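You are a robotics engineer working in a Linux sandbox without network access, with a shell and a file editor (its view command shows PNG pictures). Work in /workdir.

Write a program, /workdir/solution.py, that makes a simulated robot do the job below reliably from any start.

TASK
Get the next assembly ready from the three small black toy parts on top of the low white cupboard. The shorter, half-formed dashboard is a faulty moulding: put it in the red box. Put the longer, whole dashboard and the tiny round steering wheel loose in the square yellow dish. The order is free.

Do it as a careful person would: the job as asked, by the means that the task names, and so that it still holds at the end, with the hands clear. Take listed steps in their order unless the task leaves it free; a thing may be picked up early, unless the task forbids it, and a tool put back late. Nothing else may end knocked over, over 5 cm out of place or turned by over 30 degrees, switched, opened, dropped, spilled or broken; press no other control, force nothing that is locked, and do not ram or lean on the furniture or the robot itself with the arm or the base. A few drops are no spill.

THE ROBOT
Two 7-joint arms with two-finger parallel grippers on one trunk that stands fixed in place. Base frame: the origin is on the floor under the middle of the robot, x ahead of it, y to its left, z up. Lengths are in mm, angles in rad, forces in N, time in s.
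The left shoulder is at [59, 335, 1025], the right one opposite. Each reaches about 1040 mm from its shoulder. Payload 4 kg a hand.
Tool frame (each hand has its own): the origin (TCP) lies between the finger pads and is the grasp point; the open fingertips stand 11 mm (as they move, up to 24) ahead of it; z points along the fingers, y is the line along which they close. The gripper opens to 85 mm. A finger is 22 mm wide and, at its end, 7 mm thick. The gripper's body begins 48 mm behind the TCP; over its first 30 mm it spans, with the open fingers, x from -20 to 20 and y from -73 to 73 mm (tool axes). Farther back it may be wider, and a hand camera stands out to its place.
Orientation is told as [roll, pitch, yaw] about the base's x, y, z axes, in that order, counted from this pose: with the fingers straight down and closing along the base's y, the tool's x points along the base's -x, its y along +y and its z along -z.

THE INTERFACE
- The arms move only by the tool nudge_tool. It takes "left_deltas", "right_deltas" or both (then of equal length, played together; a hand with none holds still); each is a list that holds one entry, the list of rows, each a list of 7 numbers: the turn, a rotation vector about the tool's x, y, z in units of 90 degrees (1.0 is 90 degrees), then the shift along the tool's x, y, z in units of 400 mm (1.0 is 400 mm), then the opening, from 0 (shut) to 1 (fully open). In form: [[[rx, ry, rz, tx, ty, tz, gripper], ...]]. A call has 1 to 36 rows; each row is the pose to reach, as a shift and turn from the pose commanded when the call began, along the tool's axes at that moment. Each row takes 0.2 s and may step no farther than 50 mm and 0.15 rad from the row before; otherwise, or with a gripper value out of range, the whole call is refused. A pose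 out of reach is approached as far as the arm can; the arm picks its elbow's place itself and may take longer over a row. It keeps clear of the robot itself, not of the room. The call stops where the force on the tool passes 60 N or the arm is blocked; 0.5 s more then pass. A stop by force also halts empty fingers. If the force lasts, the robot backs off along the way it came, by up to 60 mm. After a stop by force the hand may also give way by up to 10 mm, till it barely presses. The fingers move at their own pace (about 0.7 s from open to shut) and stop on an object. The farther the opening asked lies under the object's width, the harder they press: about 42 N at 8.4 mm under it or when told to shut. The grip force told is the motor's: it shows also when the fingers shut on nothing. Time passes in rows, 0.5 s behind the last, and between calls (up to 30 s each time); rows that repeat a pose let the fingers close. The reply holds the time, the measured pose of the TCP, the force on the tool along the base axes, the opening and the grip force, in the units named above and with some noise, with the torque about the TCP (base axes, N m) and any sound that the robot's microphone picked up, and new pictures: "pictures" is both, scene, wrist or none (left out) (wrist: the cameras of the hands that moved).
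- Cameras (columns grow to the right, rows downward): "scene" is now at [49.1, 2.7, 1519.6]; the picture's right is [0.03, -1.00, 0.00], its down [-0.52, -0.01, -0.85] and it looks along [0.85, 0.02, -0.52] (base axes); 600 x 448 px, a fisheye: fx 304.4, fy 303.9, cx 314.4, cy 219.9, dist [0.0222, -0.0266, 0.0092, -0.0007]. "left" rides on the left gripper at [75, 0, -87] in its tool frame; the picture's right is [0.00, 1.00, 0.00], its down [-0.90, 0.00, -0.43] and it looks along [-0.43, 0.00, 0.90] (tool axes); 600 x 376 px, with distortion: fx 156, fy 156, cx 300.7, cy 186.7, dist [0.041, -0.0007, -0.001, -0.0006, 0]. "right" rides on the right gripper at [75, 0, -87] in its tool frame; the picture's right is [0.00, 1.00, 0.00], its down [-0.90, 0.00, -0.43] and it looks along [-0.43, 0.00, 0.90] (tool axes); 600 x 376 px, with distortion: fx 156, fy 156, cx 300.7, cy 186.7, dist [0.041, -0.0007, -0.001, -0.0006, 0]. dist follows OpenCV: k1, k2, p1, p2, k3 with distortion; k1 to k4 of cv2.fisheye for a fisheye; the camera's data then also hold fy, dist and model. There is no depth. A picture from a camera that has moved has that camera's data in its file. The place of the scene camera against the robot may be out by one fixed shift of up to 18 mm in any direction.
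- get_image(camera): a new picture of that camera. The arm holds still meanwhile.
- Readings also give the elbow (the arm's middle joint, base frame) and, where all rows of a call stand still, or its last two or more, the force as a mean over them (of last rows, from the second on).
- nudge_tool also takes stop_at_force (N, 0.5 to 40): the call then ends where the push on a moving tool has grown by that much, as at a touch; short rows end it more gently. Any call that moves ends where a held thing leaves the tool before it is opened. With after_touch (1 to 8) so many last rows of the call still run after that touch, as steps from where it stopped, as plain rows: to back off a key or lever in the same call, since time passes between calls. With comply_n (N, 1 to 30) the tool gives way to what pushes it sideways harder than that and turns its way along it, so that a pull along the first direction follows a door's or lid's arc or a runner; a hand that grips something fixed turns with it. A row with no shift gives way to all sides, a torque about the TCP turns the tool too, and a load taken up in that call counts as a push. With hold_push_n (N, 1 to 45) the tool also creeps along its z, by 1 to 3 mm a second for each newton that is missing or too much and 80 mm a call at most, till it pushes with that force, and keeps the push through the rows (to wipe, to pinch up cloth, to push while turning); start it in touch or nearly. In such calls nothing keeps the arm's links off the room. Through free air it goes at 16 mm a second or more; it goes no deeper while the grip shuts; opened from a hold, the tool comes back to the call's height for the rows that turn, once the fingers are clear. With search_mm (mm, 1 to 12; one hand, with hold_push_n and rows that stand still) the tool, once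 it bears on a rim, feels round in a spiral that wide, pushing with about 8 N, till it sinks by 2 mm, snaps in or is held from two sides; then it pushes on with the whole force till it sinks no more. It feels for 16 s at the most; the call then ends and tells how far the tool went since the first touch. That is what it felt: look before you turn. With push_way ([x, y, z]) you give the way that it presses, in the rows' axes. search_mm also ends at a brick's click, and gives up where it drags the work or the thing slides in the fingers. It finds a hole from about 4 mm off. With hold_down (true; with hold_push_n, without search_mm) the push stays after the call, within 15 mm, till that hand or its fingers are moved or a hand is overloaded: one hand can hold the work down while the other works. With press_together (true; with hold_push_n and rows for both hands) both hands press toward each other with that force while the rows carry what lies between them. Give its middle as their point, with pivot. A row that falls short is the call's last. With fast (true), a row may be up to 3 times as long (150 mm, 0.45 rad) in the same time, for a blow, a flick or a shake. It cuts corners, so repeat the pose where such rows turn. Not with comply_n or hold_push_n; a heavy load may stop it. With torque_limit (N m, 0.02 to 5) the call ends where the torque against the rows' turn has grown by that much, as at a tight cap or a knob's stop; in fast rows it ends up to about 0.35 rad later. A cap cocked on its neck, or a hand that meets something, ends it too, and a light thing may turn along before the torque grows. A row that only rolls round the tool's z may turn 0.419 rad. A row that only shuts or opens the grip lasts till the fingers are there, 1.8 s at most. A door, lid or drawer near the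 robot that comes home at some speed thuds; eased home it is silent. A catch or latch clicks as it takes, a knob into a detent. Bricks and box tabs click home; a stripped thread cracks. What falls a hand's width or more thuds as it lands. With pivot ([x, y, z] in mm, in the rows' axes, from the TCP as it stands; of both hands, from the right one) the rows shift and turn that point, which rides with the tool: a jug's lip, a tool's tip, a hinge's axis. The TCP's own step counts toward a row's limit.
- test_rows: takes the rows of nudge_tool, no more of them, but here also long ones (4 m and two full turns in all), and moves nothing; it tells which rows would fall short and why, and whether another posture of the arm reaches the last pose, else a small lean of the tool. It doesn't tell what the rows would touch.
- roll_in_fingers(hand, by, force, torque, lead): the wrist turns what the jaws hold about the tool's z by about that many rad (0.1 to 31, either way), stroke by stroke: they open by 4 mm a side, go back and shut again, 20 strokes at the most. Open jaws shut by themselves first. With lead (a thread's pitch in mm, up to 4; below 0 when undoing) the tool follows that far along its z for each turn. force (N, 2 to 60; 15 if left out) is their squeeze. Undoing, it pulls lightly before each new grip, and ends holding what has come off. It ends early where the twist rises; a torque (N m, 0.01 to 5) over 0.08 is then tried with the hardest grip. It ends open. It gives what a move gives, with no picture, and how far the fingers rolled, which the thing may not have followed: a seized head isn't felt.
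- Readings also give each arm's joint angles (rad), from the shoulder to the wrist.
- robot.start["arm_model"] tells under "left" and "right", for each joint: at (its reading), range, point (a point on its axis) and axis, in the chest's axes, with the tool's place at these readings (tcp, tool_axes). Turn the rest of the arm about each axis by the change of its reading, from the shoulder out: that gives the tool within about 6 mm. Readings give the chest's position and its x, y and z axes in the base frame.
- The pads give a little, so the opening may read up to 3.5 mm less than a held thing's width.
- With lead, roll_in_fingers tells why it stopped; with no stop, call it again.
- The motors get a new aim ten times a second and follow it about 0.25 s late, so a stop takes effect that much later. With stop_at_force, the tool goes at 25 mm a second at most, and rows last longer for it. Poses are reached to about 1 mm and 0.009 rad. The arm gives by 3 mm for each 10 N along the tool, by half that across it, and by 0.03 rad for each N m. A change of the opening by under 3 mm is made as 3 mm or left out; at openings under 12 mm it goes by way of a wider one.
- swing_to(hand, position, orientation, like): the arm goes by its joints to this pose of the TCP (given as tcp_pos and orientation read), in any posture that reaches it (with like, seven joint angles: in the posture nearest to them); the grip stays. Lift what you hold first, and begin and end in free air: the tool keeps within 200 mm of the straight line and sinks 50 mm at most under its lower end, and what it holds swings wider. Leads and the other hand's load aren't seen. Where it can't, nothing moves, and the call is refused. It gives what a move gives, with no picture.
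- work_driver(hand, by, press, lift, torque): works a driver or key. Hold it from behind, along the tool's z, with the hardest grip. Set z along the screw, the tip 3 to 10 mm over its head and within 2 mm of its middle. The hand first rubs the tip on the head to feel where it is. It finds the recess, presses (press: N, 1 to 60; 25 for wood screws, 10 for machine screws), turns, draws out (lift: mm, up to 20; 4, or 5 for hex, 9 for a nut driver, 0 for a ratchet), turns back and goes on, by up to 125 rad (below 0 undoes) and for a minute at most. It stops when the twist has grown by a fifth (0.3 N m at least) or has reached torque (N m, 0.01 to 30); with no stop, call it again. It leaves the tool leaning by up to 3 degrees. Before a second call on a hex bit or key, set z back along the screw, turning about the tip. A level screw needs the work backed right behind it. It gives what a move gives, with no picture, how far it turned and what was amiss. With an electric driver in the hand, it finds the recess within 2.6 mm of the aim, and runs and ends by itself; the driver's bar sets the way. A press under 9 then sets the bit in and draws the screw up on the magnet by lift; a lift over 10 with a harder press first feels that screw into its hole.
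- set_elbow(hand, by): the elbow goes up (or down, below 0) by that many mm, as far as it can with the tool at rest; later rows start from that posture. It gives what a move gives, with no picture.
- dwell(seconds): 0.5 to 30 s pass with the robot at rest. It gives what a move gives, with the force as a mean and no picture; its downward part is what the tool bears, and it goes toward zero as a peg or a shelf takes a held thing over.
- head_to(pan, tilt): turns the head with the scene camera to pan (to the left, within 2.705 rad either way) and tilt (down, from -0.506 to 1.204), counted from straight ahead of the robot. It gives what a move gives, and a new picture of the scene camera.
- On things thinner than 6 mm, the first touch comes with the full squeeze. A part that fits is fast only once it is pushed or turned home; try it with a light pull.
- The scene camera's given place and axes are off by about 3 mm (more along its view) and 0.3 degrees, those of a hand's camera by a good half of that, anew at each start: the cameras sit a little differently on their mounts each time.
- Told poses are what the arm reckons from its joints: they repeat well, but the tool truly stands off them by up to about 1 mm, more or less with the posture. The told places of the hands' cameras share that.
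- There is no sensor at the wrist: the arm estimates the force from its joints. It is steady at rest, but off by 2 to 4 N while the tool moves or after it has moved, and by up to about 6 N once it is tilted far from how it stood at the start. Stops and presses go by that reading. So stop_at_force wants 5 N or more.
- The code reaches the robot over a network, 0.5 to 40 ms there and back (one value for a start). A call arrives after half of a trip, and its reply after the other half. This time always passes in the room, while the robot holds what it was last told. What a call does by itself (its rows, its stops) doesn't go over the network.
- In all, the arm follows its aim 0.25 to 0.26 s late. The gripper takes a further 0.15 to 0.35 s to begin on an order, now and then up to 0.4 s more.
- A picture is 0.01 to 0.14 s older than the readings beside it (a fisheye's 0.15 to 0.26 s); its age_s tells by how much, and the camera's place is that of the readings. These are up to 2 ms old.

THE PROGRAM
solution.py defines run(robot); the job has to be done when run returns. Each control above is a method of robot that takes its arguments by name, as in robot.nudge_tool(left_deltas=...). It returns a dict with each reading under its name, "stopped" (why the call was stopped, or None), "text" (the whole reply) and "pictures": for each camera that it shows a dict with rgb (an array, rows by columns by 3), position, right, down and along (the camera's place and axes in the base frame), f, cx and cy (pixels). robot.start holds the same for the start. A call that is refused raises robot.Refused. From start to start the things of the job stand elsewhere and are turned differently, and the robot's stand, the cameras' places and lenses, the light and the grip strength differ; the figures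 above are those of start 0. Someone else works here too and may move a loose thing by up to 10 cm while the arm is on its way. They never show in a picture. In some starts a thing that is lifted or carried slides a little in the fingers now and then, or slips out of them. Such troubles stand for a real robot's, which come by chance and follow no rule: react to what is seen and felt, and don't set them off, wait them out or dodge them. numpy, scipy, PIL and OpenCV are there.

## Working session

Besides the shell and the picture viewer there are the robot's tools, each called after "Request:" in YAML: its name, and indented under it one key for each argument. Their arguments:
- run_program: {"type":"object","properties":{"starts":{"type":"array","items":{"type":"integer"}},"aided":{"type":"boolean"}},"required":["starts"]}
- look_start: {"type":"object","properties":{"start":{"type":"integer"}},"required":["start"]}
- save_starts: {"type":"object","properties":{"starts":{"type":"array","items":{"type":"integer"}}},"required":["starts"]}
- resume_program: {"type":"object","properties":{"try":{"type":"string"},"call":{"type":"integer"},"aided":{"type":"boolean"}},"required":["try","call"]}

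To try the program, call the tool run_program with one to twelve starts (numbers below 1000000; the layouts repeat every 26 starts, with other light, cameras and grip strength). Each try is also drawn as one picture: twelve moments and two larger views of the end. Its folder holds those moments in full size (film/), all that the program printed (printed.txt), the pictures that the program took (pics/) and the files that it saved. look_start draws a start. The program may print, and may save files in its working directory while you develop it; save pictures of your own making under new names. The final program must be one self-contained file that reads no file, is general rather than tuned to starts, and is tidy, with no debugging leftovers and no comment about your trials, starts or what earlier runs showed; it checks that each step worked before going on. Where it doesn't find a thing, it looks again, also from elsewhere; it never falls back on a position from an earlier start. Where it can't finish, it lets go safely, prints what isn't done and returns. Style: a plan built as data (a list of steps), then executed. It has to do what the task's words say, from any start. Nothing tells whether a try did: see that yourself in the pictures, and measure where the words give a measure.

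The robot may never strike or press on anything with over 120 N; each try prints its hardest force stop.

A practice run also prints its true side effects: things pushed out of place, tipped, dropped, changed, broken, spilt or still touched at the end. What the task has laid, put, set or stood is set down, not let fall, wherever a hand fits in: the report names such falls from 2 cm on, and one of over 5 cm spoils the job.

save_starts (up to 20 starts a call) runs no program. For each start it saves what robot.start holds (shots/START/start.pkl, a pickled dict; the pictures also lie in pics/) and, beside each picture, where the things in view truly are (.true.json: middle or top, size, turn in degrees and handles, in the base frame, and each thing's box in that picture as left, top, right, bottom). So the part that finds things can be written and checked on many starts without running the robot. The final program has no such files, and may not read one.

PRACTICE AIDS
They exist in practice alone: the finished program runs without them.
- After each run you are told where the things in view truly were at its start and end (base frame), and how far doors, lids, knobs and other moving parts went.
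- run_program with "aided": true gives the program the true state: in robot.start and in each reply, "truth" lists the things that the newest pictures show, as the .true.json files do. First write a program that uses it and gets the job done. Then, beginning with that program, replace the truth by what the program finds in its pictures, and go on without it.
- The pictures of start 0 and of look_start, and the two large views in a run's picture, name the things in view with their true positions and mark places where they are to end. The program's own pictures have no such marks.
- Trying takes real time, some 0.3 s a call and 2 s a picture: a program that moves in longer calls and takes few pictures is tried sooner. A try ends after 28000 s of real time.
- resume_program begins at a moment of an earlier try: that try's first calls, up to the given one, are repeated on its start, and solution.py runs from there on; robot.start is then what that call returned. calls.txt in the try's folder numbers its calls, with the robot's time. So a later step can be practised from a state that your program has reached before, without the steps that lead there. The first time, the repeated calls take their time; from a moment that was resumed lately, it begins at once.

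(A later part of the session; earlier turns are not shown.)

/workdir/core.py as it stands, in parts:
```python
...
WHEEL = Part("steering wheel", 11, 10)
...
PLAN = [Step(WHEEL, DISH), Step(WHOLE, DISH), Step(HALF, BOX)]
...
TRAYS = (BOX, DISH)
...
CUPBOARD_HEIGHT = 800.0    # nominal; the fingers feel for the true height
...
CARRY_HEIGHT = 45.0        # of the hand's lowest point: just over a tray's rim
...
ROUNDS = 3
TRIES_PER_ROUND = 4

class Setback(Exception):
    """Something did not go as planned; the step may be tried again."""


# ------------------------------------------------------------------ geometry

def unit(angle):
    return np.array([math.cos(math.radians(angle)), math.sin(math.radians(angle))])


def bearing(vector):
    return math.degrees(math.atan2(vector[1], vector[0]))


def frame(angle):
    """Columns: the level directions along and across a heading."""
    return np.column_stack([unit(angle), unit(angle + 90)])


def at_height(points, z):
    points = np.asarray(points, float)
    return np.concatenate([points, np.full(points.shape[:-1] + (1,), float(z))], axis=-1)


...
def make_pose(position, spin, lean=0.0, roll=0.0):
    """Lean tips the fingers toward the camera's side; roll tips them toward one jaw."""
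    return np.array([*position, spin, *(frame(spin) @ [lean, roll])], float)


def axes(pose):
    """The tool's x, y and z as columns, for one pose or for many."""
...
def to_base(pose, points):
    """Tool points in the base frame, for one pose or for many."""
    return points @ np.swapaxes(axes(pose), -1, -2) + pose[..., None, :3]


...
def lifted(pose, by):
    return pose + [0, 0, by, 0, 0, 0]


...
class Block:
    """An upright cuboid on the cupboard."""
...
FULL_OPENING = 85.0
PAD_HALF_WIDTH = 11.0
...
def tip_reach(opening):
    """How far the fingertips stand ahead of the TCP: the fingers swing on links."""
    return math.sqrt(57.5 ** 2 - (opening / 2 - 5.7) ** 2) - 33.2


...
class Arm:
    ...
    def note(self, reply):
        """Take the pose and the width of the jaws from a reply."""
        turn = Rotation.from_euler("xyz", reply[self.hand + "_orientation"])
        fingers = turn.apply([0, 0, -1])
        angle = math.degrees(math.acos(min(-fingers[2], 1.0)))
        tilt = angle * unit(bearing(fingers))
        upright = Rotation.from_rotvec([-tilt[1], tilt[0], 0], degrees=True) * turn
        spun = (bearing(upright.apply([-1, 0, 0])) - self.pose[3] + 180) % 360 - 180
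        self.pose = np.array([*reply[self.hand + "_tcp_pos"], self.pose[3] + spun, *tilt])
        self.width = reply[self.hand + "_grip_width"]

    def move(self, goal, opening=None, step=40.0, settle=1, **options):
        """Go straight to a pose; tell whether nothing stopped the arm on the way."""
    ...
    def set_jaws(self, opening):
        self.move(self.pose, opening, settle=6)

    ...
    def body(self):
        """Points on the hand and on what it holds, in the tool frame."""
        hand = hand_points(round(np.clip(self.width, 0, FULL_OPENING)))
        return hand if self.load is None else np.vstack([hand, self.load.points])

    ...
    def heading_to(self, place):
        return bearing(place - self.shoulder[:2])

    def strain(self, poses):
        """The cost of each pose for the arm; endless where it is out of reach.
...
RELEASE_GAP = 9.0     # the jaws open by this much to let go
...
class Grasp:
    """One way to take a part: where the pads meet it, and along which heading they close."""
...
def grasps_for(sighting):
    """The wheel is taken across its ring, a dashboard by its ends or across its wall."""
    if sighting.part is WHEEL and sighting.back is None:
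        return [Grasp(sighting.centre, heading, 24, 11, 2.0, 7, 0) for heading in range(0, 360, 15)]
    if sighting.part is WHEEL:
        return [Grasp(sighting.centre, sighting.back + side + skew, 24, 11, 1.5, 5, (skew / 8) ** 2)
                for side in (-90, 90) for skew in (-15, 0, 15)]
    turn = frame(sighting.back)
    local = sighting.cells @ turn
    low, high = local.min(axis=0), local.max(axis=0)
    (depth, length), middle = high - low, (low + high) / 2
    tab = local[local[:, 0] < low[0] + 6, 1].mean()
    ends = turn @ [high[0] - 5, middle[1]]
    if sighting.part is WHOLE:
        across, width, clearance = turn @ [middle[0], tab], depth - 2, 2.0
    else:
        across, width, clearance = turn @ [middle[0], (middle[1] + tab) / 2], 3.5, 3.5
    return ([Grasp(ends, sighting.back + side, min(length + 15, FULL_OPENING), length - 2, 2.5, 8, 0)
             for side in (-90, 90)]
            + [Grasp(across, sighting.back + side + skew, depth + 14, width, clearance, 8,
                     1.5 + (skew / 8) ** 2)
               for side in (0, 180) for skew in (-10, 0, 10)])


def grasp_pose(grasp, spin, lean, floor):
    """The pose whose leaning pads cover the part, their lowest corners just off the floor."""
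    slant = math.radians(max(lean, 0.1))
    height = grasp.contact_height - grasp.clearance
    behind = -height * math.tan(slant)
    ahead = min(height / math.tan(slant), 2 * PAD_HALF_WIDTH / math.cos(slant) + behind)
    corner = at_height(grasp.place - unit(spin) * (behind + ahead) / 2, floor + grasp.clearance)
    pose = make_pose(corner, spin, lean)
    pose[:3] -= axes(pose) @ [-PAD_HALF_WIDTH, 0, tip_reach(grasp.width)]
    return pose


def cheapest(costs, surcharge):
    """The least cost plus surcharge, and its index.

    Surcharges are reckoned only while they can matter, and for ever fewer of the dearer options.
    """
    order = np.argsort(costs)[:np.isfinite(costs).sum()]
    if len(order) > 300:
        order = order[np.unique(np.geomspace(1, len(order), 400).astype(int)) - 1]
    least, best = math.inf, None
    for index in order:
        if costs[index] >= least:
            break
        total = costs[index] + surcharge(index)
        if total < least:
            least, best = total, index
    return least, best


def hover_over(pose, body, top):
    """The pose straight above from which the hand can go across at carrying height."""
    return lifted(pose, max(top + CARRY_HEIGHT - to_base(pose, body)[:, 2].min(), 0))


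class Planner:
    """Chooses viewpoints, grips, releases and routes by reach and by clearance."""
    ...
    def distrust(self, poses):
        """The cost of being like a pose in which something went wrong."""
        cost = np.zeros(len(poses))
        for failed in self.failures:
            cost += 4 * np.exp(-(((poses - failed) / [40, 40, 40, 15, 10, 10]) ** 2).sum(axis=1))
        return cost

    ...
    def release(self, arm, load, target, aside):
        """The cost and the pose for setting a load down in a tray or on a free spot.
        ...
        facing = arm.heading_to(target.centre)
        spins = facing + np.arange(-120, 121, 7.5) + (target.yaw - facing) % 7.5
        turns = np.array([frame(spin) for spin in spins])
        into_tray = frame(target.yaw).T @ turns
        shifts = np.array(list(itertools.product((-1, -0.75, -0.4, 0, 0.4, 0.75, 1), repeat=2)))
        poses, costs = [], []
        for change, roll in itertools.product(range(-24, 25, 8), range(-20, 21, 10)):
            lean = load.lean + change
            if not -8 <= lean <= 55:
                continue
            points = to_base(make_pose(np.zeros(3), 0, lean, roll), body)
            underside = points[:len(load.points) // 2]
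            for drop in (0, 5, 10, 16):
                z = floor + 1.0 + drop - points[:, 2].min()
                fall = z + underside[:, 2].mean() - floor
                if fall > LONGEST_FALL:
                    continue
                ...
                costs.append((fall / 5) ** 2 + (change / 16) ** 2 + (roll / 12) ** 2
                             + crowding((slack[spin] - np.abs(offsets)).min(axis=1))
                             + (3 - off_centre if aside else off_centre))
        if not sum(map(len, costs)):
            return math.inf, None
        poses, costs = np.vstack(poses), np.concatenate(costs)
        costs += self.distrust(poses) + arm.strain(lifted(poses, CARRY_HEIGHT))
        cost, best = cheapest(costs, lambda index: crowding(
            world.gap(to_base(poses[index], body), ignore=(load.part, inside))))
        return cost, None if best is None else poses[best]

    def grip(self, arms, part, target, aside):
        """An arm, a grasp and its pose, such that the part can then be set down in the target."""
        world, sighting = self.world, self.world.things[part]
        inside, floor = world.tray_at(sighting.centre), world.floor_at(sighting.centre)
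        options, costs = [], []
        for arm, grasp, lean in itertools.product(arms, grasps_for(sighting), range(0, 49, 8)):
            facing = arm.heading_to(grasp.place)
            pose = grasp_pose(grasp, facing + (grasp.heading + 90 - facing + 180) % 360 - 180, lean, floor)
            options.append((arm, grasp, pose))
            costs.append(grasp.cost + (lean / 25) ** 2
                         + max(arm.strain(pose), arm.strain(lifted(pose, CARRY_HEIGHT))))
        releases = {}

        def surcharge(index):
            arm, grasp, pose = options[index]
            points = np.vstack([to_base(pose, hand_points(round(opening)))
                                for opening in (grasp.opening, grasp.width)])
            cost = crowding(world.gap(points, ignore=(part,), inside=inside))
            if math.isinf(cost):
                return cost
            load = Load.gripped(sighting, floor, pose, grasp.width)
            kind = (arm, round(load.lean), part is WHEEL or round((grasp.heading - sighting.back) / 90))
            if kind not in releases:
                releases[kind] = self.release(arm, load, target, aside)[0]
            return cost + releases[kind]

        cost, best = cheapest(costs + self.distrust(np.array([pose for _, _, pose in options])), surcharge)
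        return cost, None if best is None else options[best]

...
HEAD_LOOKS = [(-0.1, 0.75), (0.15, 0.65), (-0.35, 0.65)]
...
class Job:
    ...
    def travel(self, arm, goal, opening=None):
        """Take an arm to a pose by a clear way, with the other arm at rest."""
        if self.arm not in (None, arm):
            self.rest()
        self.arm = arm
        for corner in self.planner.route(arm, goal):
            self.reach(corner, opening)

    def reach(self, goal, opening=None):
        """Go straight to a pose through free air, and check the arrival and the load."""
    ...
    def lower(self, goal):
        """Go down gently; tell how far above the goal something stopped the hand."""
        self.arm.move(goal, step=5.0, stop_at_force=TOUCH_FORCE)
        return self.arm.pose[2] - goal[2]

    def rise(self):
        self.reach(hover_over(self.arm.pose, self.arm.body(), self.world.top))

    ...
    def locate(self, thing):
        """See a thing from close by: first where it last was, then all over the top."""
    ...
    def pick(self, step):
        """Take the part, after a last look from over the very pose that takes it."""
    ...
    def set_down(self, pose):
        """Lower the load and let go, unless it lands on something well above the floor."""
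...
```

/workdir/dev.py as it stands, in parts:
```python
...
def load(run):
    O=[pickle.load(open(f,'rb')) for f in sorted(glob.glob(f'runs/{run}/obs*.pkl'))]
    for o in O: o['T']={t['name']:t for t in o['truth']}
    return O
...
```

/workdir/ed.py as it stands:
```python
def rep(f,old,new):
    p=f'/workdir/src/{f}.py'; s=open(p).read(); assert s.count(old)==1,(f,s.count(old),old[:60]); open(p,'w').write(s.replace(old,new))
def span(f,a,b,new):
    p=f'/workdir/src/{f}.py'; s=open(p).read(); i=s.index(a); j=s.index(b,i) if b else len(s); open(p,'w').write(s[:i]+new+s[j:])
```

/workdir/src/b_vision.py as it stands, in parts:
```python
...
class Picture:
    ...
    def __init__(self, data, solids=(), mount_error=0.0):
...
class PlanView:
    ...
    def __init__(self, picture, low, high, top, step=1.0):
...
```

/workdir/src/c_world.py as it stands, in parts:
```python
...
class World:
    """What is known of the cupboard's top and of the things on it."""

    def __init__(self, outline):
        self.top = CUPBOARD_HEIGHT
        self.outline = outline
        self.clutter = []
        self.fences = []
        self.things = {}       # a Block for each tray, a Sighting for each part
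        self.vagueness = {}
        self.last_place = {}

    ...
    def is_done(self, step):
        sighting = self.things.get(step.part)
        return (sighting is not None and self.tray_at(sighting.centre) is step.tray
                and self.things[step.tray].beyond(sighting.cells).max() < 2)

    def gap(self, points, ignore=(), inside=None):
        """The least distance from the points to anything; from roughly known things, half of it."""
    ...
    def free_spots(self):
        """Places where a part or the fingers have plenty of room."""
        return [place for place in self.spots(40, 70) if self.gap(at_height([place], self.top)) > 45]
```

```bash
cd /workdir && cat src/f_job.py; cat src/z_dev.py; cat build.sh
```

```text
# ------------------------------------------------------------------ doing the job

HEAD_LOOKS = [(-0.1, 0.75), (0.15, 0.65), (-0.35, 0.65)]
SURVEY = {"left": [(-110, 220), (30, 170), (-60, 40)],      # places from the top's middle
          "right": [(-60, 110), (30, -50), (-110, -50)]}
SURVEY_DISTANCE = 320.0
LOOK_DISTANCE = 205.0
LOOK_OPENING = 20.0


class Job:
    def __init__(self, robot):
        self.robot = robot
        self.arms = [Arm(robot, "left"), Arm(robot, "right")]
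        self.arm = None   # the one that is away from its rest

    # -- moving

    def travel(self, arm, goal, opening=None):
        """Take an arm to a pose by a clear way, with the other arm at rest."""
        if self.arm not in (None, arm):
            self.rest()
        self.arm = arm
        for corner in self.planner.route(arm, goal):
            self.reach(corner, opening)

    def reach(self, goal, opening=None):
        """Go straight to a pose through free air, and check the arrival and the load."""
        arm = self.arm
        for _ in range(2):
            unhindered = arm.move(goal, opening, step=40.0 if arm.load is None else 25.0, settle=2)
            self.check_load()
            if arm.is_at(goal):
                return
            if not unhindered:
                break
        self.planner.failures.append(goal)
        raise Setback("the hand did not get where it was sent")

    def check_load(self):
        arm = self.arm
        if arm.load is not None and not arm.holds():
            part, arm.load = arm.load.part, None
            self.world.last_place[part] = to_base(arm.pose, np.array([[0, 0, 20.0]]))[0, :2]
            raise Setback(f"the {part.name} slipped out of the fingers")

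    def lower(self, goal):
        """Go down gently; tell how far above the goal something stopped the hand."""
        self.arm.move(goal, step=5.0, stop_at_force=TOUCH_FORCE)
        return self.arm.pose[2] - goal[2]

    def rise(self):
        self.reach(hover_over(self.arm.pose, self.arm.body(), self.world.top))

    def rest(self):
        if self.arm is not None:
            self.travel(self.arm, self.arm.rest)
            self.arm = None

    # -- looking

    def observe(self):
        arm = self.arm
        return self.world.take_in(self.world.view_of(arm.picture(arm.snapshot(), arm.pose)))

    def look_at(self, place):
        arm, pose = self.planner.viewpoint(self.arms, place, LOOK_DISTANCE, self.arm)
        self.travel(arm, pose, LOOK_OPENING)
        return self.observe()

    def locate(self, thing):
        """See a thing from close by: first where it last was, then all over the top."""
        world = self.world
        last = world.last_place.get(thing, world.outline.centre)
        places = [world.things[tray].centre for tray in TRAYS if tray in world.things]
        places = sorted(places + world.spots(150, 70), key=lambda place: np.linalg.norm(place - last))
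        for place in [last, last] + places:
            try:
                shown = self.look_at(place)
                if thing in shown and np.linalg.norm(world.things[thing].centre - place) > 50:
                    shown = self.look_at(world.things[thing].centre)
            except Setback:
                continue
            if thing in shown:
                return
            self.planner.failures.append(self.arm.pose)
        raise Setback(f"the {thing.name} is nowhere to be seen")

    def survey(self):
        """Find the cupboard, map its top with both hands and feel for its height."""
        for arm in self.arms:
            arm.move(make_pose(arm.rest[:3], -90 * arm.side))
            arm.move(arm.rest)
        for pan, tilt in HEAD_LOOKS:
            reply = self.robot.head_to(pan=pan, tilt=tilt)
            outline = find_cupboard(Picture(reply["pictures"]["scene"]), CUPBOARD_HEIGHT)
            if outline is not None:
                break
        else:
            raise Setback("the cupboard is nowhere to be seen")
        self.world = World(outline)
        self.planner = Planner(self.world)
        views = []
        for arm in self.arms:
            shots = []
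            for offset in SURVEY[arm.hand]:
                self.travel(*self.planner.viewpoint([arm], outline.centre + offset, SURVEY_DISTANCE))
                shots.append((arm.snapshot(), arm.pose))
            arm.mount_error = find_mount_error([Picture(data) for data, _ in shots], arm.pose, arm.width)
            views += [self.world.view_of(arm.picture(data, pose)) for data, pose in shots]
        self.world.lay_out(views)
        for view in views:
            self.world.take_in(view)
        self.feel_top()

    def feel_top(self):
        """Touch a bare spot with the fingertips till two touches agree on its height."""
        world, arm = self.world, self.arm
        fingers = hand_points(round(LOOK_OPENING))
        poses = [make_pose([*place, world.top + 70], arm.heading_to(place), 15)
                 for place in world.free_spots()]
        _, best = cheapest(
            np.array([arm.strain(pose) + np.linalg.norm(pose[:2] - arm.pose[:2]) / 200 for pose in poses]),
            lambda index: crowding(world.gap(to_base(lifted(poses[index], -50), fingers)) / 2))
        if best is None:
            return
        self.travel(arm, poses[best], LOOK_OPENING)
        heights = []
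        for _ in range(4):
            height = to_base(arm.pose, fingers)[:, 2].min()
            if self.lower(lifted(arm.pose, world.top - 12 - height)) > 3:
                heights.append(to_base(arm.pose, fingers)[:, 2].min())
            self.reach(lifted(arm.pose, 8))
            if len(heights) > 1 and abs(heights[-1] - heights[-2]) < 1:
                world.top = np.mean(heights[-2:])
                break
        self.rise()

    # -- handling

    def room_needed(self, step):
        return any(other.tray is step.tray and other is not step and not self.world.is_done(other)
                   for other in PLAN)

    def pick(self, step):
        """Take the part, after a last look from over the very pose that takes it."""
        world, part = self.world, step.part
        looked_from = None
        for _ in range(5):
            _, choice = self.planner.grip(self.arms, part, world.things[step.tray], self.room_needed(step))
            if choice is None:
                raise Setback(f"no room to take the {part.name} to the {step.tray.name}")
            arm, grasp, pose = choice
            hover = hover_over(pose, hand_points(round(grasp.opening)), world.top)
            if looked_from is not None and arm is self.arm and np.linalg.norm(hover[:2] - looked_from[:2]) < 15:
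                break
            looked_from = hover
            peek = hover.copy()
            peek[:2] -= 20 * unit(pose[3]) + CARRY_HEIGHT * np.radians(pose[4:])
            self.travel(arm, peek, grasp.opening)
            if part not in self.observe():
                self.planner.failures.append(pose)
                raise Setback(f"the {part.name} is not where it was")
        else:
            raise Setback(f"the {part.name} keeps moving")
        self.travel(arm, hover, grasp.opening)
        sighting = world.things[part]
        if self.lower(pose) > 2.5:
            self.planner.failures.append(pose)
            raise Setback(f"the fingers met something over the {part.name}")
        arm.set_jaws(0.0)
        if not HELD_WIDTH < arm.width < grasp.opening - 3:
            self.planner.failures.append(pose)
            raise Setback(f"the fingers missed the {part.name}")
        arm.load = Load.gripped(sighting, world.floor_at(sighting.centre), arm.pose, arm.width)
        del world.things[part]
        self.rise()

    def place(self, step):
        """Carry the load over the tray, see that the tray is still there, and set it down."""
        world, arm = self.world, self.arm
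        looked_from, back_off = None, 0
        for _ in range(8):
            _, pose = self.planner.release(arm, arm.load, world.things[step.tray], self.room_needed(step))
            if pose is None:
                break
            hover = hover_over(pose, arm.body(), world.top)
            if looked_from is not None and np.linalg.norm(hover[:2] - looked_from[:2]) < 25:
                self.travel(arm, hover)
                if self.set_down(pose):
                    return
                looked_from = None
                continue
            peek = hover.copy()
            peek[:2] -= back_off * unit(pose[3])
            self.travel(arm, peek)
            if step.tray in self.observe():
                looked_from = hover
            else:
                back_off += 30
        raise Setback(f"the {step.part.name} could not be set into the {step.tray.name}")

    def set_down(self, pose):
        """Lower the load and let go, unless it lands on something well above the floor."""
        arm = self.arm
        short = self.lower(pose)
        self.check_load()
        if short > 8:
            self.planner.failures.append(pose)
            self.rise()
            return False
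        self.world.last_place[arm.load.part] = to_base(arm.pose, arm.load.points)[:, :2].mean(axis=0)
        arm.set_jaws(min(arm.width + RELEASE_GAP, FULL_OPENING))
        arm.load = None
        self.rise()
        return True

    def free_hand(self):
        """After a setback: lift the hand clear, and put anything it holds on a bare spot."""
        arm, world = self.arm, self.world
        if arm is None:
            return
        if arm.load is None and arm.opening == 0:
            arm.set_jaws(min(arm.width + RELEASE_GAP, FULL_OPENING))
        self.rise()
        if arm.load is None:
            return
        for place in sorted(world.free_spots(), key=lambda spot: np.linalg.norm(spot - arm.pose[:2])):
            _, pose = self.planner.release(arm, arm.load, Block(place, 0.0, np.full(2, 60.0), 0.0), False)
            if pose is not None:
                self.travel(arm, hover_over(pose, arm.body(), world.top))
                if self.set_down(pose):
                    return

    def carry_out(self, step):
        """Work at a step until the part is seen lying in its tray."""
        for tries_left in reversed(range(TRIES_PER_ROUND + 1)):
            try:
                self.locate(step.part)
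                if self.world.is_done(step) or not tries_left:
                    return
                if step.tray not in self.world.things:
                    self.locate(step.tray)
                self.pick(step)
                self.place(step)
            except Setback as setback:
                print(f"{step.part.name}: {setback}")
                self.free_hand()

    def work(self):
        self.survey()
        for _ in range(ROUNDS):
            for step in PLAN:
                if not self.world.is_done(step):
                    self.carry_out(step)
            for tray in TRAYS:
                self.locate(tray)
            if all(self.world.is_done(step) for step in PLAN):
                break
        self.rest()


def run(robot):
    job = Job(robot)
    try:
        job.work()
    except Setback as setback:
        print(f"Stopped: {setback}")
    for step in PLAN:
        if not job.world.is_done(step):
            print(f"Not done: the {step.part.name} is not in the {step.tray.name}.")


import pickle as _pk, time as _tm
_NAMES={WHEEL:'toy steering wheel',HALF:'half-moulded toy dashboard',WHOLE:'bare toy dashboard',BOX:'red reject box',DISH:'yellow weighing dish'}
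_log=open('log.txt','w'); _T={}; _n=[0]; _st={'elb':[1e9,1e9],'F':0}
def _L(*a): print(*a,file=_log,flush=True)
_r=lambda v:np.round(v).astype(int).tolist()
class _Proxy:
    def __init__(s,r): s.r=r; s.start=r.start; s.Refused=r.Refused
    def __getattr__(s,n):
        def f(**k):
            o=getattr(s.r,n)(**k); s.last=o
            for t in o.get('truth',[]): _T[t['name']]=t
            _st['elb']=[min(_st['elb'][0],o['right_elbow'][1]),min(_st['elb'][1],o['right_elbow'][2],o['left_elbow'][2])] if 'right_elbow' in o else _st['elb']
            if n=='head_to': _pk.dump(o,open('scene.pkl','wb'))
            return o
        return f
def _wrap(cls,name,after):
    g=getattr(cls,name)
    def f(s,*a,**k):
        t=_tm.process_time(); r=g(s,*a,**k); after(s,r,a,k,_tm.process_time()-t); return r
    setattr(cls,name,f)
def _mv(s,r,a,k,t):
    o=s.robot.last
    _L('  mv',s.hand[0],_r(a[0]),'err',np.round(s.pose-a[0],1)[:3].tolist(),round(turn_between(s.pose,a[0]),1),'w',s.width,'F',_r(o[s.hand+'_ft_force']),'q6',o[s.hand+'_joint angles'][5],'el',_r(o[s.hand+'_elbow']),(o['stopped'] or '')[:90])
_wrap(Arm,'move',_mv)
def _snap(s,r,a,k,t):
    _pk.dump(dict(data=r,pose=s.pose,hand=s.hand,width=s.width,load=None if s.load is None else s.load.points,mount=s.mount_error,truth=s.robot.last.get('truth',[])),open(f'obs{_n[0]:02d}.pkl','wb')); _n[0]+=1
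_wrap(Arm,'snapshot',_snap)
def _ti(s,r,a,k,t):
    l=f'see {_n[0]-1}'
    for th in r:
        f=s.things[th]; tr=_T.get(_NAMES[th])
        l+=f" | {th.name[:4]} {_r(f.centre)} "+(f"{f.yaw:.0f}" if th in TRAYS else f"{f.back}")+(f" e{np.round(f.centre-tr['centre'][:2],1).tolist()}" if tr else '')
    _L(l)
_wrap(World,'take_in',_ti)
_wrap(Planner,'grip',lambda s,r,a,k,t:_L('grip',a[1].name,round(float(r[0]),1),r[1] and (r[1][0].hand,round(r[1][1].opening),round(r[1][1].width),_r(r[1][2])),f'{t:.1f}s'))
_wrap(Job,'set_down',lambda s,r,a,k,t:_L('set_down',r))
_wrap(Job,'feel_top',lambda s,r,a,k,t:_L('top',s.world.top,'mount',[x.mount_error.round(1).tolist() for x in s.arms]))
_run=run
def run(robot):
    p=_Proxy(robot); _run(p); print('clock',p.last['clock'],'pics',_n[0],'elbow',_r(_st['elb']))
#!/bin/bash
cd /workdir
cat src/a_base.py src/b_vision.py src/c_world.py src/d_arm.py src/e_plan.py src/f_job.py > core.py
if [ "$1" = final ]; then cp core.py solution.py; else cat core.py src/z_dev.py $1 > solution.py; fi
```

```bash
cd /workdir && cat ed.py dev.py t_rand.py t_why.py t_plan.py t_see.py summ.py; ls runs; ls runs/011* | head -30
```

```text
def rep(f,old,new):
    p=f'/workdir/src/{f}.py'; s=open(p).read(); assert s.count(old)==1,(f,s.count(old),old[:60]); open(p,'w').write(s.replace(old,new))
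def span(f,a,b,new):
    p=f'/workdir/src/{f}.py'; s=open(p).read(); i=s.index(a); j=s.index(b,i) if b else len(s); open(p,'w').write(s[:i]+new+s[j:])
import pickle,glob,sys,time
import core
from core import *
NAMES={WHEEL:'toy steering wheel',HALF:'half-moulded toy dashboard',WHOLE:'bare toy dashboard',BOX:'red reject box',DISH:'yellow weighing dish'}
def load(run):
    O=[pickle.load(open(f,'rb')) for f in sorted(glob.glob(f'runs/{run}/obs*.pkl'))]
    for o in O: o['T']={t['name']:t for t in o['truth']}
    return O
def mounts(O):
    M={}
    for h in ('left','right'):
        S=[o for o in O[:6] if o['hand']==h]
        M[h]=find_mount_error([Picture(o['data']) for o in S],S[-1]['pose'],S[-1]['width'])
    return M
def picture(o,m):
    sol=list(jaw_pieces(round(np.clip(o['width'],0,85))))
    if o['load'] is not None: sol.append(o['load'])
    return Picture(o['data'],[to_base(o['pose'],s) for s in sol],axes(o['pose'])@m)
def world(run,O,M):
    w=World(find_cupboard(Picture(pickle.load(open(f'runs/{run}/scene.pkl','rb'))['pictures']['scene']),800))
    w.lay_out([w.view_of(picture(o,M[o['hand']])) for o in O[:6]]); return w
def bgr(v,gain=210): return (np.clip(np.dstack([v.blue,v.green,v.red]),0,1.2)*gain).astype(np.uint8)
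def sheet(tiles,n,name='view/a.png'):
    while len(tiles)%n: tiles.append(tiles[0]*0)
    cv2.imwrite(name,np.vstack([np.hstack(tiles[i:i+n]) for i in range(0,len(tiles),n)]))
from t_plan import *
rng=np.random.default_rng(int(sys.argv[1])); bad=0; N=int(sys.argv[2])
for n in range(N):
    s=int(rng.integers(26)); w=layout(s)
    while True:
        p=w.outline.centre+rng.uniform([-180,-260],[90,360])
        if w.gap(at_height([p],800))>16: break
    w.things[WHEEL]=sight(WHEEL,p,None if rng.random()<0.7 else float(rng.uniform(0,360)))
    th=[BOX,DISH,HALF,WHOLE,HALF,WHOLE][rng.integers(6)]; old=w.things.pop(th); turn=rng.uniform(0,360)*(rng.random()<0.5)
    while True:
        c=old.centre+unit(rng.uniform(0,360))*rng.uniform(40,100)
        new=replace(old,centre=c) if th in TRAYS else sight(th,c,old.back+turn)
        pts=along_outline(new.corners(),8) if th in TRAYS else new.cells
        if w.gap(at_height(pts,800))>8 and w.outline.beyond(pts).max()<-15 and all(new.beyond(w.things[q].centre)>10 for q in PARTS if th in TRAYS): break
    w.things[th]=new; desc=f"{s} wheel{p.round()} {w.things[WHEEL].back and round(w.things[WHEEL].back)} moved {th.name[:4]} {c.round()} t{turn:.0f} dish{w.things[DISH].centre.round()} box{w.things[BOX].centre.round()}"
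    ok,line=simulate(w)
    if not ok: bad+=1; print(desc,[x for x in line.split('|') if 'NO' in x],flush=True)
print('bad',bad,'of',N)
from t_plan import *
for s,p,back,mv in ((13,(803,-146),None,(DISH,(652,177))),(1,(778,-168),76,None),(18,(774,-147),78,(DISH,(708,242))),(9,(769,-162),111,None),(17,(561,92),325,None)):
    w=layout(s); w.things[WHEEL]=sight(WHEEL,np.array(p,float),back)
    if mv: w.things[mv[0]]=replace(w.things[mv[0]],centre=np.array(mv[1],float))
    arms=[Arm(rb,'left'),Arm(rb,'right')]
    for arm in arms:
        out=[]
        for g in grasps_for(w.things[WHEEL]):
            for lean in range(0,49,8):
                f=arm.heading_to(g.place); pose=grasp_pose(g,f+(g.heading+90-f+180)%360-180,lean,800)
                if np.isfinite(arm.strain(pose)) and np.isfinite(arm.strain(lifted(pose,45))):
                    out.append((round(float(w.gap(to_base(pose,hand_points(int(g.opening))),(WHEEL,))),1),round(pose[3]),lean))
        print(s,arm.hand,sorted(out)[::-1][:5])
import json,pickle,time,sys
from core import *
NAMES={WHEEL:'toy steering wheel',HALF:'half-moulded toy dashboard',WHOLE:'bare toy dashboard',BOX:'red reject box',DISH:'yellow weighing dish'}
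class R: pass
def shape(part):
    X,Y=np.meshgrid(np.arange(-30,31.),np.arange(-30,31.),indexing='ij')  # X: back, Y: along
    if part is WHEEL: m=X**2+Y**2<=36
    else:
        m=((X<=13)&(X>=13-17*np.sqrt(np.clip(1-(Y/30)**2,0,1)))&(abs(Y)<=27))|((abs(Y)<=4)&(X>=-14)&(X<=14))
        if part is HALF: m&=Y>-8; Y=Y-9
    return np.column_stack([X[m],Y[m]])
def sight(part,c,back):
    cells=shape(part)@frame(back or 0).T+c
    return Sighting(part,cells.mean(0),cells,back)
def layout(s):
    T={}
    for c in ['scene','left','right']:
        for t in json.load(open(f'shots/{s}/pics/000_{c}.true.json'))['things']: T.setdefault(t['name'],t)
    w0=np.array(T[NAMES[WHOLE]]['centre'][:2],float); c=w0+[93,3]
    w=World(Block(c,0.,np.array([210.,400]),0))
    w.clutter=[Block(c+[45,-275],-3.,np.array([165.,125]),130),Block(c+[110,280],-80.,np.array([95.,45]),76)]
    w.fences=[Block(c+[0,e*575],90.,np.array([100.,210]),1000.) for e in (-1,1)]
    for t in TRAYS: w.things[t]=Block(np.array(T[NAMES[t]]['centre'][:2],float),T[NAMES[t]]['yaw'],np.array([t.length,t.width])/2,t.height)
    w.things[WHOLE]=sight(WHOLE,w0,0); w.things[HALF]=sight(HALF,w0+[95,90],90)
    return w
rb=R(); rb.start=pickle.load(open('shots/0/start.pkl','rb'))
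def simulate(w,verbose=True):
    arms=[Arm(rb,'left'),Arm(rb,'right')]; P=Planner(w); line=''; ok=True
    for step in PLAN:
        t0=time.time(); aside=step.part is WHEEL
        cost,ch=P.grip(arms,step.part,w.things[step.tray],aside)
        if ch is None: line+=f' | {step.part.name[:4]} NONE'; ok=False; continue
        arm,g,pose=ch; s=w.things.pop(step.part)
        arm.load=Load.gripped(s,800,pose,g.width); arm.width=g.width
        c2,rp=P.release(arm,arm.load,w.things[step.tray],aside)
        if rp is None: line+=' NOREL'; ok=False; continue
        arm.pose=hover_over(pose,arm.body(),800)
        try: n=len(P.route(arm,hover_over(rp,arm.body(),800)))
        except Setback: n='NOROUTE'; ok=False
        pts=to_base(rp,arm.load.points); u=pts[:len(pts)//2]
        w.things[step.part]=Sighting(step.part,u[:,:2].mean(0),u[:,:2],0); lr=frame(rp[3]).T@rp[4:]
        line+=f" | {step.part.name[:4]} {arm.hand[0]} w{g.width:.0f} s{pose[3]:.0f} l{arm.load.lean:.0f}>s{rp[3]:.0f} l{lr[0]:.0f} r{lr[1]:.0f} f{u[:,2].mean()-802:.0f} c{cost:.0f}/{c2:.0f} n{n} {time.time()-t0:.1f}s"
        arm.load=None
    return ok,line
if __name__=='__main__':
    rng=np.random.default_rng(0)
    for s in range(26):
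        w=layout(s)
        while True:
            p=w.outline.centre+rng.uniform([-170,-150],[50,330])
            if w.gap(at_height([p],800))>25: break
        w.things[WHEEL]=sight(WHEEL,p,None)
        print(s,(p).round(),simulate(w)[1],flush=True)
from dev import *
runs=sorted(sum([glob.glob('runs/'+a) for a in sys.argv[1:]],[]))
LK={p:[] for p in PARTS}
for r in runs:
    run=r[5:]; O=load(run)[:45]; M=mounts(O); w=world(run,O,M); ALL=[]; fp=core.find_parts
    def spy(v,g,t):
        x=fp(v,g,t); ALL.extend((p,w.tray_at(p.centre)) for p in x[0]); return x
    core.find_parts=spy; line=''; n=0
    for i,o in enumerate(O):
        if o['load'] is not None:
            for q in PARTS:
                tr=o['T'].get(NAMES[q])
                if (tr and tr['centre'][2]>830) or (q is WHEEL and len(o['load'])<110 and np.ptp(o['load'],axis=0).max()<20): w.things.pop(q,None)
        ALL.clear(); P=picture(o,M[o['hand']]); v=w.view_of(P); sh=w.take_in(v)
        for p,t in ALL:
            tr=o['T'].get(NAMES[p.part])
            if tr is None: continue
            if np.linalg.norm(p.centre-tr['centre'][:2])>13: line+=f" FALSE[{i} {p.part.name[:4]} {p.centre.round()} {'tray' if t else ''} v{v.vagueness(p.centre):.0f}]"
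            else: n+=1; LK[p.part].append(p.likeness)
        for th,nm in NAMES.items():
            tr=o['T'].get(nm)
            if tr is None or th in sh or tr['centre'][2]>822: continue
            c=np.array(tr['centre'][:2]); rad=45 if th in TRAYS else th.length/2+5
            m=np.linalg.norm(v.xy-c,axis=-1)<rad
            if v.vagueness(c)<400 and v.seen[m].mean()>(0.6 if th in TRAYS else 0.97): line+=f" MISS[{i} {th.name[:4]} v{v.vagueness(c):.0f}]"
    core.find_parts=fp
    print(run,n,line)
for p in PARTS: print(p.name,np.percentile(LK[p],[0,2,10,50]).round(2))
import json,glob,pickle,os
for s in sorted(map(int,os.listdir('shots'))):
    T={}
    for c in ['scene','left','right']:
        for t in json.load(open(f'shots/{s}/pics/000_{c}.true.json'))['things']:
            T.setdefault(t['name'],t)
    st=pickle.load(open(f'shots/{s}/start.pkl','rb'))
    print(s, st['left_tcp_pos'], st['right_tcp_pos'], st['head pan, tilt'], st['chest position'], st['pictures']['scene']['position'])
    for n,t in sorted(T.items()): print('    ',n,t['centre'],t['size'],t['yaw'],t['tilt'],t['foot_top_z'])
003_start0
004_start0
005_start4
006_start4
007_start14
007_start40
007_start66
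008_start1
008_start12
008_start13
008_start19
008_start21
008_start25
008_start5
008_start8
009_start12
009_start19
009_start25
009_start8
010_start0
010_start12
010_start19
011_start1
011_start12
011_start19
011_start21
011_start25
011_start40
011_start5
011_start66
runs/011_start1:
calls.txt
film
film.png
log.txt
obs00.pkl
obs01.pkl
obs02.pkl
obs03.pkl
obs04.pkl
obs05.pkl
obs06.pkl
obs07.pkl
obs08.pkl
obs09.pkl
obs10.pkl
obs11.pkl
obs12.pkl
obs13.pkl
obs14.pkl
obs15.pkl
obs16.pkl
obs17.pkl
obs18.pkl
obs19.pkl
pics
printed.txt
scene.pkl
solution.py
```

```bash
cd /workdir && cat > /tmp/e1.py <<'EOF'
import sys; sys.path.insert(0,'/workdir')
from ed import *
rep('a_base','''    """Something did not go as planned; the step may be tried again."""
''','''    """Something did not go as planned; the step may be tried again."""


class Impasse(Setback):
    """A setback that only the other steps, or time, can cure."""
''')
rep('c_world','''    def __init__(self, outline):
        self.top = CUPBOARD_HEIGHT
        self.outline = outline
''','''    def __init__(self, outline=None):
        self.top = CUPBOARD_HEIGHT
        self.outline = outline
''')
rep('f_job','''        self.arm = None   # the one that is away from its rest
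''','''        self.arm = None   # the one that is away from its rest
        self.world = World()
        self.planner = Planner(self.world)
''')
rep('f_job','''        raise Setback(f"the {thing.name} is nowhere to be seen")

    def survey(self):
        """Find the cupboard, map its top with both hands and feel for its height."""
        for arm in self.arms:
            arm.move(make_pose(arm.rest[:3], -90 * arm.side))
            arm.move(arm.rest)
        for pan, tilt in HEAD_LOOKS:
''','''        raise Impasse(f"the {thing.name} is nowhere to be seen")

    def survey(self):
        """Find the cupboard, map its top with both hands and feel for its height."""
        self.rest()
        for pan, tilt in HEAD_LOOKS:
''')
rep('f_job','''        self.world = World(outline)
        self.planner = Planner(self.world)
        views = []
''','''        self.world.outline = outline
        views = []
''')
rep('f_job','''    def rest(self):
''','''    def unfold(self):
        """Bring the hands out of the head's view, with their cameras ahead."""
        for arm in self.arms:
            arm.move(make_pose(arm.rest[:3], -90 * arm.side))
            arm.move(arm.rest)

    def rest(self):
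''')
rep('f_job','''raise Setback(f"no room to take''','''raise Impasse(f"no room to take''')
span('f_job','    def free_hand(self):',None,'''    def let_go(self):
        self.arm.set_jaws(min(self.arm.width + RELEASE_GAP, FULL_OPENING))
        self.arm.load = None

    def put_aside(self):
        """Set the load down on the nearest bare spot that the hand can reach."""
        arm, world = self.arm, self.world
        for place in sorted(world.free_spots(), key=lambda spot: np.linalg.norm(spot - arm.pose[:2])):
            spot = Block(place, 0.0, np.full(2, 60.0), 0.0)
            _, pose = self.planner.release(arm, arm.load, spot, aside=False)
            if pose is not None:
                self.travel(arm, hover_over(pose, arm.body(), world.top))
                if self.set_down(pose):
                    return
        raise Setback(f"no bare spot for the {arm.load.part.name}")

    def free_hand(self):
        """Leave the hand empty and clear of things; at worst, its load is set down where it is."""
        arm = self.arm
        if arm is None:
            return
        for _ in range(3):
            try:
                if arm.load is None and arm.opening == 0:
                    self.let_go()
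                self.rise()
                if arm.load is not None:
                    self.put_aside()
                return
            except Setback as setback:
                print(f"Setback: {setback}.")
        if arm.load is not None:
            self.lower(lifted(arm.pose, self.world.top - to_base(arm.pose, arm.body())[:, 2].min()))
            self.let_go()
        arm.move(lifted(arm.pose, CARRY_HEIGHT))

    # -- the plan

    def persist(self, action, *arguments):
        """Try an action till it goes through; tell whether it did."""
        for _ in range(TRIES):
            try:
                action(*arguments)
                return True
            except Setback as setback:
                print(f"Setback: {setback}.")
                self.free_hand()
                if isinstance(setback, Impasse):
                    break
        return False

    def carry_out(self, step):
        """Bring the part into its tray, unless it lies there, and see that it does."""
        self.locate(step.part)
        if self.world.is_done(step):
            return
        if step.tray not in self.world.things:
            self.locate(step.tray)
        self.pick(step)
        self.place(step)
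        self.locate(step.part)
        if not self.world.is_done(step):
            raise Setback(f"the {step.part.name} did not come to lie in the {step.tray.name}")

    def execute(self, plan):
        """Work through the steps, look the trays over and go back to what is amiss."""
        self.unfold()
        if not self.persist(self.survey):
            return plan
        undone = plan
        for _ in range(ROUNDS):
            for step in undone:
                self.persist(self.carry_out, step)
            for tray in TRAYS:
                self.persist(self.locate, tray)
            undone = [step for step in plan if not self.world.is_done(step)]
            if not undone:
                break
        return undone


def run(robot):
    job = Job(robot)
    undone = job.execute(PLAN)
    job.persist(job.rest)
    for step in undone:
        print(f"Not done: the {step.part.name} was not seen in the {step.tray.name}.")
    if not undone:
        print("Done: every part was seen lying in its place.")
''')
rep('f_job','''        arm.set_jaws(min(arm.width + RELEASE_GAP, FULL_OPENING))
        arm.load = None
        self.rise()
        return True
''','''        self.let_go()
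        self.rise()
        return True
''')
rep('a_base','TRIES_PER_ROUND = 4','TRIES = 5')
EOF
python3 /tmp/e1.py && ./build.sh && python3 -c "import solution" && rm -f log.txt && sed -n 1,40p runs/011_start1/log.txt | cut -c1-200; cat runs/011_start1/printed.txt
```

```text
  mv l [330, 390, 1050, -90, 0, 0] err [-0.2, 0.1, 0.2] 0.5 w 85.1 F [0, 0, -1] q6 1.293 el [34, 323, 1445] 
  mv l [330, 390, 1050, 0, 0, 0] err [0.0, 0.3, -0.4] 0.6 w 85.1 F [1, 1, 0] q6 1.3 el [37, 324, 1445] 
  mv r [330, -390, 1050, 90, 0, 0] err [-1.2, -0.2, -0.4] 0.3 w 85.1 F [1, 1, 0] q6 1.297 el [31, -341, 1444] 
  mv r [330, -390, 1050, 0, 0, 0] err [0.7, -0.1, 0.0] 0.2 w 85.1 F [1, 0, -1] q6 1.295 el [32, -338, 1445] 
  mv l [611, 165, 1017, -17, 14, -4] err [-0.6, -2.2, -0.1] 0.3 w 85.1 F [1, -1, -1] q6 1.065 el [266, 333, 1392] 
  mv l [733, 121, 1012, -17, 19, -6] err [-0.3, 0.1, -0.4] 0.3 w 85.1 F [0, 0, 0] q6 1.152 el [353, 296, 1325] 
  mv l [664, -6, 1017, -29, 13, -7] err [-0.5, 0.4, 0.3] 0.4 w 85.1 F [1, 0, -1] q6 1.307 el [350, 234, 1314] 
  mv l [330, 390, 1050, 0, 0, 0] err [-0.8, -0.1, 0.4] 0.3 w 85.1 F [0, 0, 0] q6 1.299 el [34, 323, 1445] 
  mv r [665, 20, 1017, 30, 13, 8] err [-0.8, 1.0, -2.2] 0.7 w 85.1 F [1, -1, -1] q6 1.309 el [324, -178, 1315] 
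  mv r [732, -135, 1012, 16, 19, 6] err [-0.4, -0.4, -0.0] 0.2 w 85.1 F [0, 0, 0] q6 1.11 el [330, -250, 1338] 
  mv r [611, -132, 1017, 20, 14, 5] err [0.4, 0.5, -0.1] 0.2 w 85.1 F [0, -1, -1] q6 1.052 el [249, -262, 1394] 
see 5 | whol [694, -58] 0.0 e[7.0, 5.1] | yell [770, 214] 34 e[1.9, 0.2] | stee [718, 104] None e[2.1, 1.0] | half [785, 35] 86.0 e[2.5, 7.8]
see 5 | yell [770, 214] 34 e[2.4, -0.1] | whol [696, -58] 358.0 e[9.0, 4.5] | half [786, 33] 90.0 e[4.3, 6.5] | red  [876, -96] 134 e[2.9, 1.4] | stee [719, 103] None e[2.6, 0.1]
see 5 | yell [770, 214] 34 e[2.4, -0.1] | whol [694, -60] 0.0 e[7.2, 2.6] | half [786, 33] 90.0 e[4.3, 6.5] | red  [875, -96] 134 e[1.9, 0.6] | stee [719, 103] None e[2.6, 0.1]
see 5 | yell [770, 214] 34 e[2.4, -0.1] | whol [694, -60] 0.0 e[7.2, 2.6] | half [786, 33] 90.0 e[4.3, 6.5] | red  [875, -96] 134 e[1.9, 0.6] | stee [717, 103] None e[0.7, -0.0]
see 5 | yell [770, 214] 34 e[2.4, -0.1] | whol [694, -60] 0.0 e[7.2, 2.6] | half [786, 33] 90.0 e[4.3, 6.5] | red  [874, -95] -47 e[1.4, 1.7] | stee [717, 103] None e[0.7, -0.0]
see 5 | yell [770, 214] 34 e[2.4, -0.1] | whol [692, -60] 0.0 e[4.8, 2.6] | half [786, 33] 90.0 e[4.3, 6.5] | red  [874, -95] -47 e[1.4, 1.7] | stee [717, 103] None e[0.7, -0.0]
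  mv r [643, -112, 870, 21, 14, 5] err [-0.5, -0.5, 0.2] 0.6 w 19.6 F [1, 0, 0] q6 0.733 el [320, -232, 1340] 
  mv r [642, -112, 814, 20, 14, 5] err [-0.1, 0.3, 12.1] 0.1 w 19.6 F [0, -1, 1] q6 0.632 el [338, -226, 1323] stopped in row 12 (right hand): the force on the tool changed by as much as was asked; th
  mv r [642, -112, 834, 20, 14, 5] err [0.4, -0.4, -0.2] 0.1 w 19.6 F [1, 0, 0] q6 0.648 el [335, -227, 1326] 
  mv r [643, -112, 814, 20, 14, 5] err [-0.6, 0.1, 12.2] 0.0 w 19.6 F [0, 0, 1] q6 0.632 el [338, -226, 1323] stopped in row 4 (right hand): the force on the tool changed by as much as was asked; the 
  mv r [642, -112, 834, 20, 14, 5] err [0.6, 0.5, -0.3] 0.0 w 19.6 F [1, 0, -1] q6 0.648 el [335, -227, 1326] 
  mv r [643, -112, 871, 20, 14, 5] err [-0.7, -0.6, -0.1] 0.0 w 19.6 F [1, 0, -1] q6 0.733 el [320, -233, 1341] 
top 800.1225930588853 mount [[1.0, 1.0, 4.8], [0.4, 1.6, 1.2]]
  mv r [678, 77, 902, 33, 13, 8] err [-0.4, 0.4, 0.7] 0.5 w 19.6 F [1, 0, -1] q6 1.134 el [357, -143, 1257] 
see 6 | yell [770, 214] 34 e[2.1, 0.2] | red  [874, -95] -47 e[1.4, 1.7] | stee [717, 103] None e[1.4, -0.1] | half [783, 34] 90.0 e[1.2, 7.3]
grip steering wheel 1.8 ('left', 24, 11, [715, 104, 828, -15, 8, -2]) 0.9s
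  mv r [330, -390, 1050, 0, 0, 0] err [-0.6, 0.2, -0.7] 0.1 w 19.6 F [0, 0, -1] q6 1.295 el [32, -337, 1445] 
  mv l [689, 110, 870, -15, 8, -2] err [-0.0, -1.1, -1.0] 0.2 w 24.0 F [0, 1, 0] q6 1.093 el [389, 266, 1280] 
see 7 | whol [692, -60] 0.0 e[4.8, 2.6] | yell [770, 213] 34 e[1.9, -0.6] | stee [718, 103] None e[2.1, 0.0] | half [785, 34] 90.0 e[2.6, 7.1]
grip steering wheel 1.8 ('left', 24, 11, [715, 104, 828, -15, 8, -2]) 0.7s
  mv l [715, 104, 870, -15, 8, -2] err [-0.3, 0.2, 0.6] 0.2 w 24.0 F [0, 1, 0] q6 1.176 el [404, 257, 1256] 
  mv l [715, 104, 828, -15, 8, -2] err [-0.1, 0.2, -0.3] 0.2 w 24.0 F [0, 0, 0] q6 1.086 el [414, 258, 1240] 
  mv l [715, 104, 827, -15, 8, -2] err [0.0, -0.1, 0.1] 0.6 w 11.2 F [1, 1, 0] q6 1.091 el [414, 255, 1240] 
  mv l [715, 104, 873, -15, 8, -2] err [-0.1, 0.4, 0.3] 0.0 w 11.2 F [0, 1, -1] q6 1.189 el [404, 257, 1255] 
  mv l [750, 204, 873, 27, 7, 4] err [-0.2, -0.1, -0.3] 0.5 w 11.2 F [1, 0, -1] q6 1.278 el [417, 272, 1239] 
see 8 | yell [770, 216] 34 e[1.8, 2.0] | red  [874, -95] -47 e[1.4, 1.7] | half [785, 34] 90.0 e[2.6, 7.1]
  mv l [750, 207, 873, 26, 7, 4] err [0.5, 0.0, 0.5] 0.4 w 11.2 F [1, -1, 0] q6 1.258 el [415, 273, 1243] 
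  mv l [750, 207, 831, 26, 7, 4] err [-0.2, -0.4, -0.5] 0.4 w 11.2 F [0, 1, 0] q6 1.178 el [424, 273, 1227] 
  mv l [750, 206, 830, 26, 7, 3] err [-0.1, 0.0, 0.0] 0.0 w 20.9 F [0, 1, 0] q6 1.178 el [424, 273, 1227] 
clock 143.7 pics 20 elbow [-341, 1170]
```

```bash
cd /workdir && cat > /tmp/e2.py <<'EOF'
import sys; sys.path.insert(0,'/workdir')
from ed import *
span('e_plan','    if sighting.part is WHEEL and sighting.back is None:','    turn = frame(sighting.back)','''    if sighting.part is WHEEL:
        grasps = []
        for heading, (opening, cost) in itertools.product(range(0, 360, 15), ((24, 0), (19, 5))):
            if sighting.back is None:
                grasps.append(Grasp(sighting.centre, heading, opening, 11, 2.0, 7, cost))
            else:
                skew = (heading - sighting.back) % 180 - 90
                cost += min((skew / 8) ** 2, 25 + abs(skew) / 6)
                grasps.append(Grasp(sighting.centre, heading, opening, 11, 1.5, 5, cost))
        return grasps
''')
span('e_plan','def grasp_pose(','def cheapest(','''def grasp_pose(grasp, spin, lean, share, floor):
    """The pose whose leaning pads cover the part, their lowest corners just off the floor.

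    The part lies at that share of the pads' width.
    """
    toward = spin if lean >= 0 else spin + 180
    slant = math.radians(max(abs(lean), 0.1))
    height = grasp.contact_height - grasp.clearance
    behind = -height * math.tan(slant)
    ahead = min(height / math.tan(slant), 2 * PAD_HALF_WIDTH / math.cos(slant) + behind)
    corner = grasp.place - unit(toward) * (behind + share * (ahead - behind))
    pose = make_pose(at_height(corner, floor + grasp.clearance), toward, abs(lean))
    pose[:3] -= axes(pose) @ [-PAD_HALF_WIDTH, 0, tip_reach(grasp.width)]
    pose[3] = spin
    return pose


''')
rep('e_plan','''def cheapest(costs, surcharge):
    """The least cost plus surcharge, and its index.

    Surcharges are reckoned only while they can matter, and for ever fewer of the dearer options.
    """
    order = np.argsort(costs)[:np.isfinite(costs).sum()]
    if len(order) > 300:
        order = order[np.unique(np.geomspace(1, len(order), 400).astype(int)) - 1]
''','''def cheapest(costs, surcharge, most=math.inf):
    """The least cost plus surcharge, and its index.

    Surcharges are reckoned only while they can matter. Of more than the most
    options, ever fewer of the dearer ones are tried.
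    """
    order = np.argsort(costs)[:np.isfinite(costs).sum()]
    if len(order) > most:
        order = order[np.unique(np.geomspace(1, len(order), most).astype(int)) - 1]
''')
rep('e_plan','''            world.gap(to_base(poses[index], body), ignore=(load.part, inside))))''','''            world.gap(to_base(poses[index], body), ignore=(load.part, inside))), most=400)''')
rep('e_plan','if not -8 <= lean <= 55:','if not -17 <= lean <= 55:')
span('e_plan','''        for arm, grasp, lean in itertools.product(arms, grasps_for''','''        releases = {}''','''        ways = list(itertools.product(grasps_for(sighting), range(-16, 49, 8), (0.5, 0.25, 0.75)))
        awkward = [grasp.cost + (lean / 25) ** 2 + 3 * (lean < 0) + 5 * (share != 0.5)
                   for grasp, lean, share in ways]
        for arm in arms:
            facing = arm.heading_to(sighting.centre)
            poses = np.array([
                grasp_pose(grasp, facing + signed(grasp.heading + 90 - facing), lean, share, floor)
                for grasp, lean, share in ways])
            options += [(arm, way[0], pose) for way, pose in zip(ways, poses)]
            costs.append(awkward + self.distrust(poses)
                         + np.maximum(arm.strain(poses), arm.strain(lifted(poses, CARRY_HEIGHT))))
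''')
rep('e_plan','''cheapest(costs + self.distrust(np.array([pose for _, _, pose in options])), surcharge)''','''cheapest(np.concatenate(costs), surcharge)''')
rep('a_base','''def frame(angle):''','''def signed(angle):
    return (angle + 180) % 360 - 180


def frame(angle):''')
rep('d_arm','spun = (bearing(upright.apply([-1, 0, 0])) - self.pose[3] + 180) % 360 - 180','spun = signed(bearing(upright.apply([-1, 0, 0])) - self.pose[3])')
EOF
python3 /tmp/e2.py && ./build.sh && (time python3 t_rand.py 1 35 > /tmp/r1.txt 2>&1 & time python3 t_rand.py 2 35 > /tmp/r2.txt 2>&1; wait; cat /tmp/r1.txt /tmp/r2.txt)
```

```text
13 wheel[ 803. -146.] None moved yell [652. 177.] t0 dish[652. 177.] box[803. -76.] [' stee NONE ']
19 wheel[ 844. -249.] None moved red  [ 866. -135.] t17 dish[763.  41.] box[ 866. -135.] [' half NONE']
bad 2 of 35
18 wheel[ 628. -195.] 245 moved red  [822. -45.] t0 dish[658. 250.] box[822. -45.] [' half NONE']
bad 1 of 35
real	2m38.734s
user	2m31.351s
sys	0m6.182s

real	2m39.671s
user	5m3.903s
sys	0m12.023s
```

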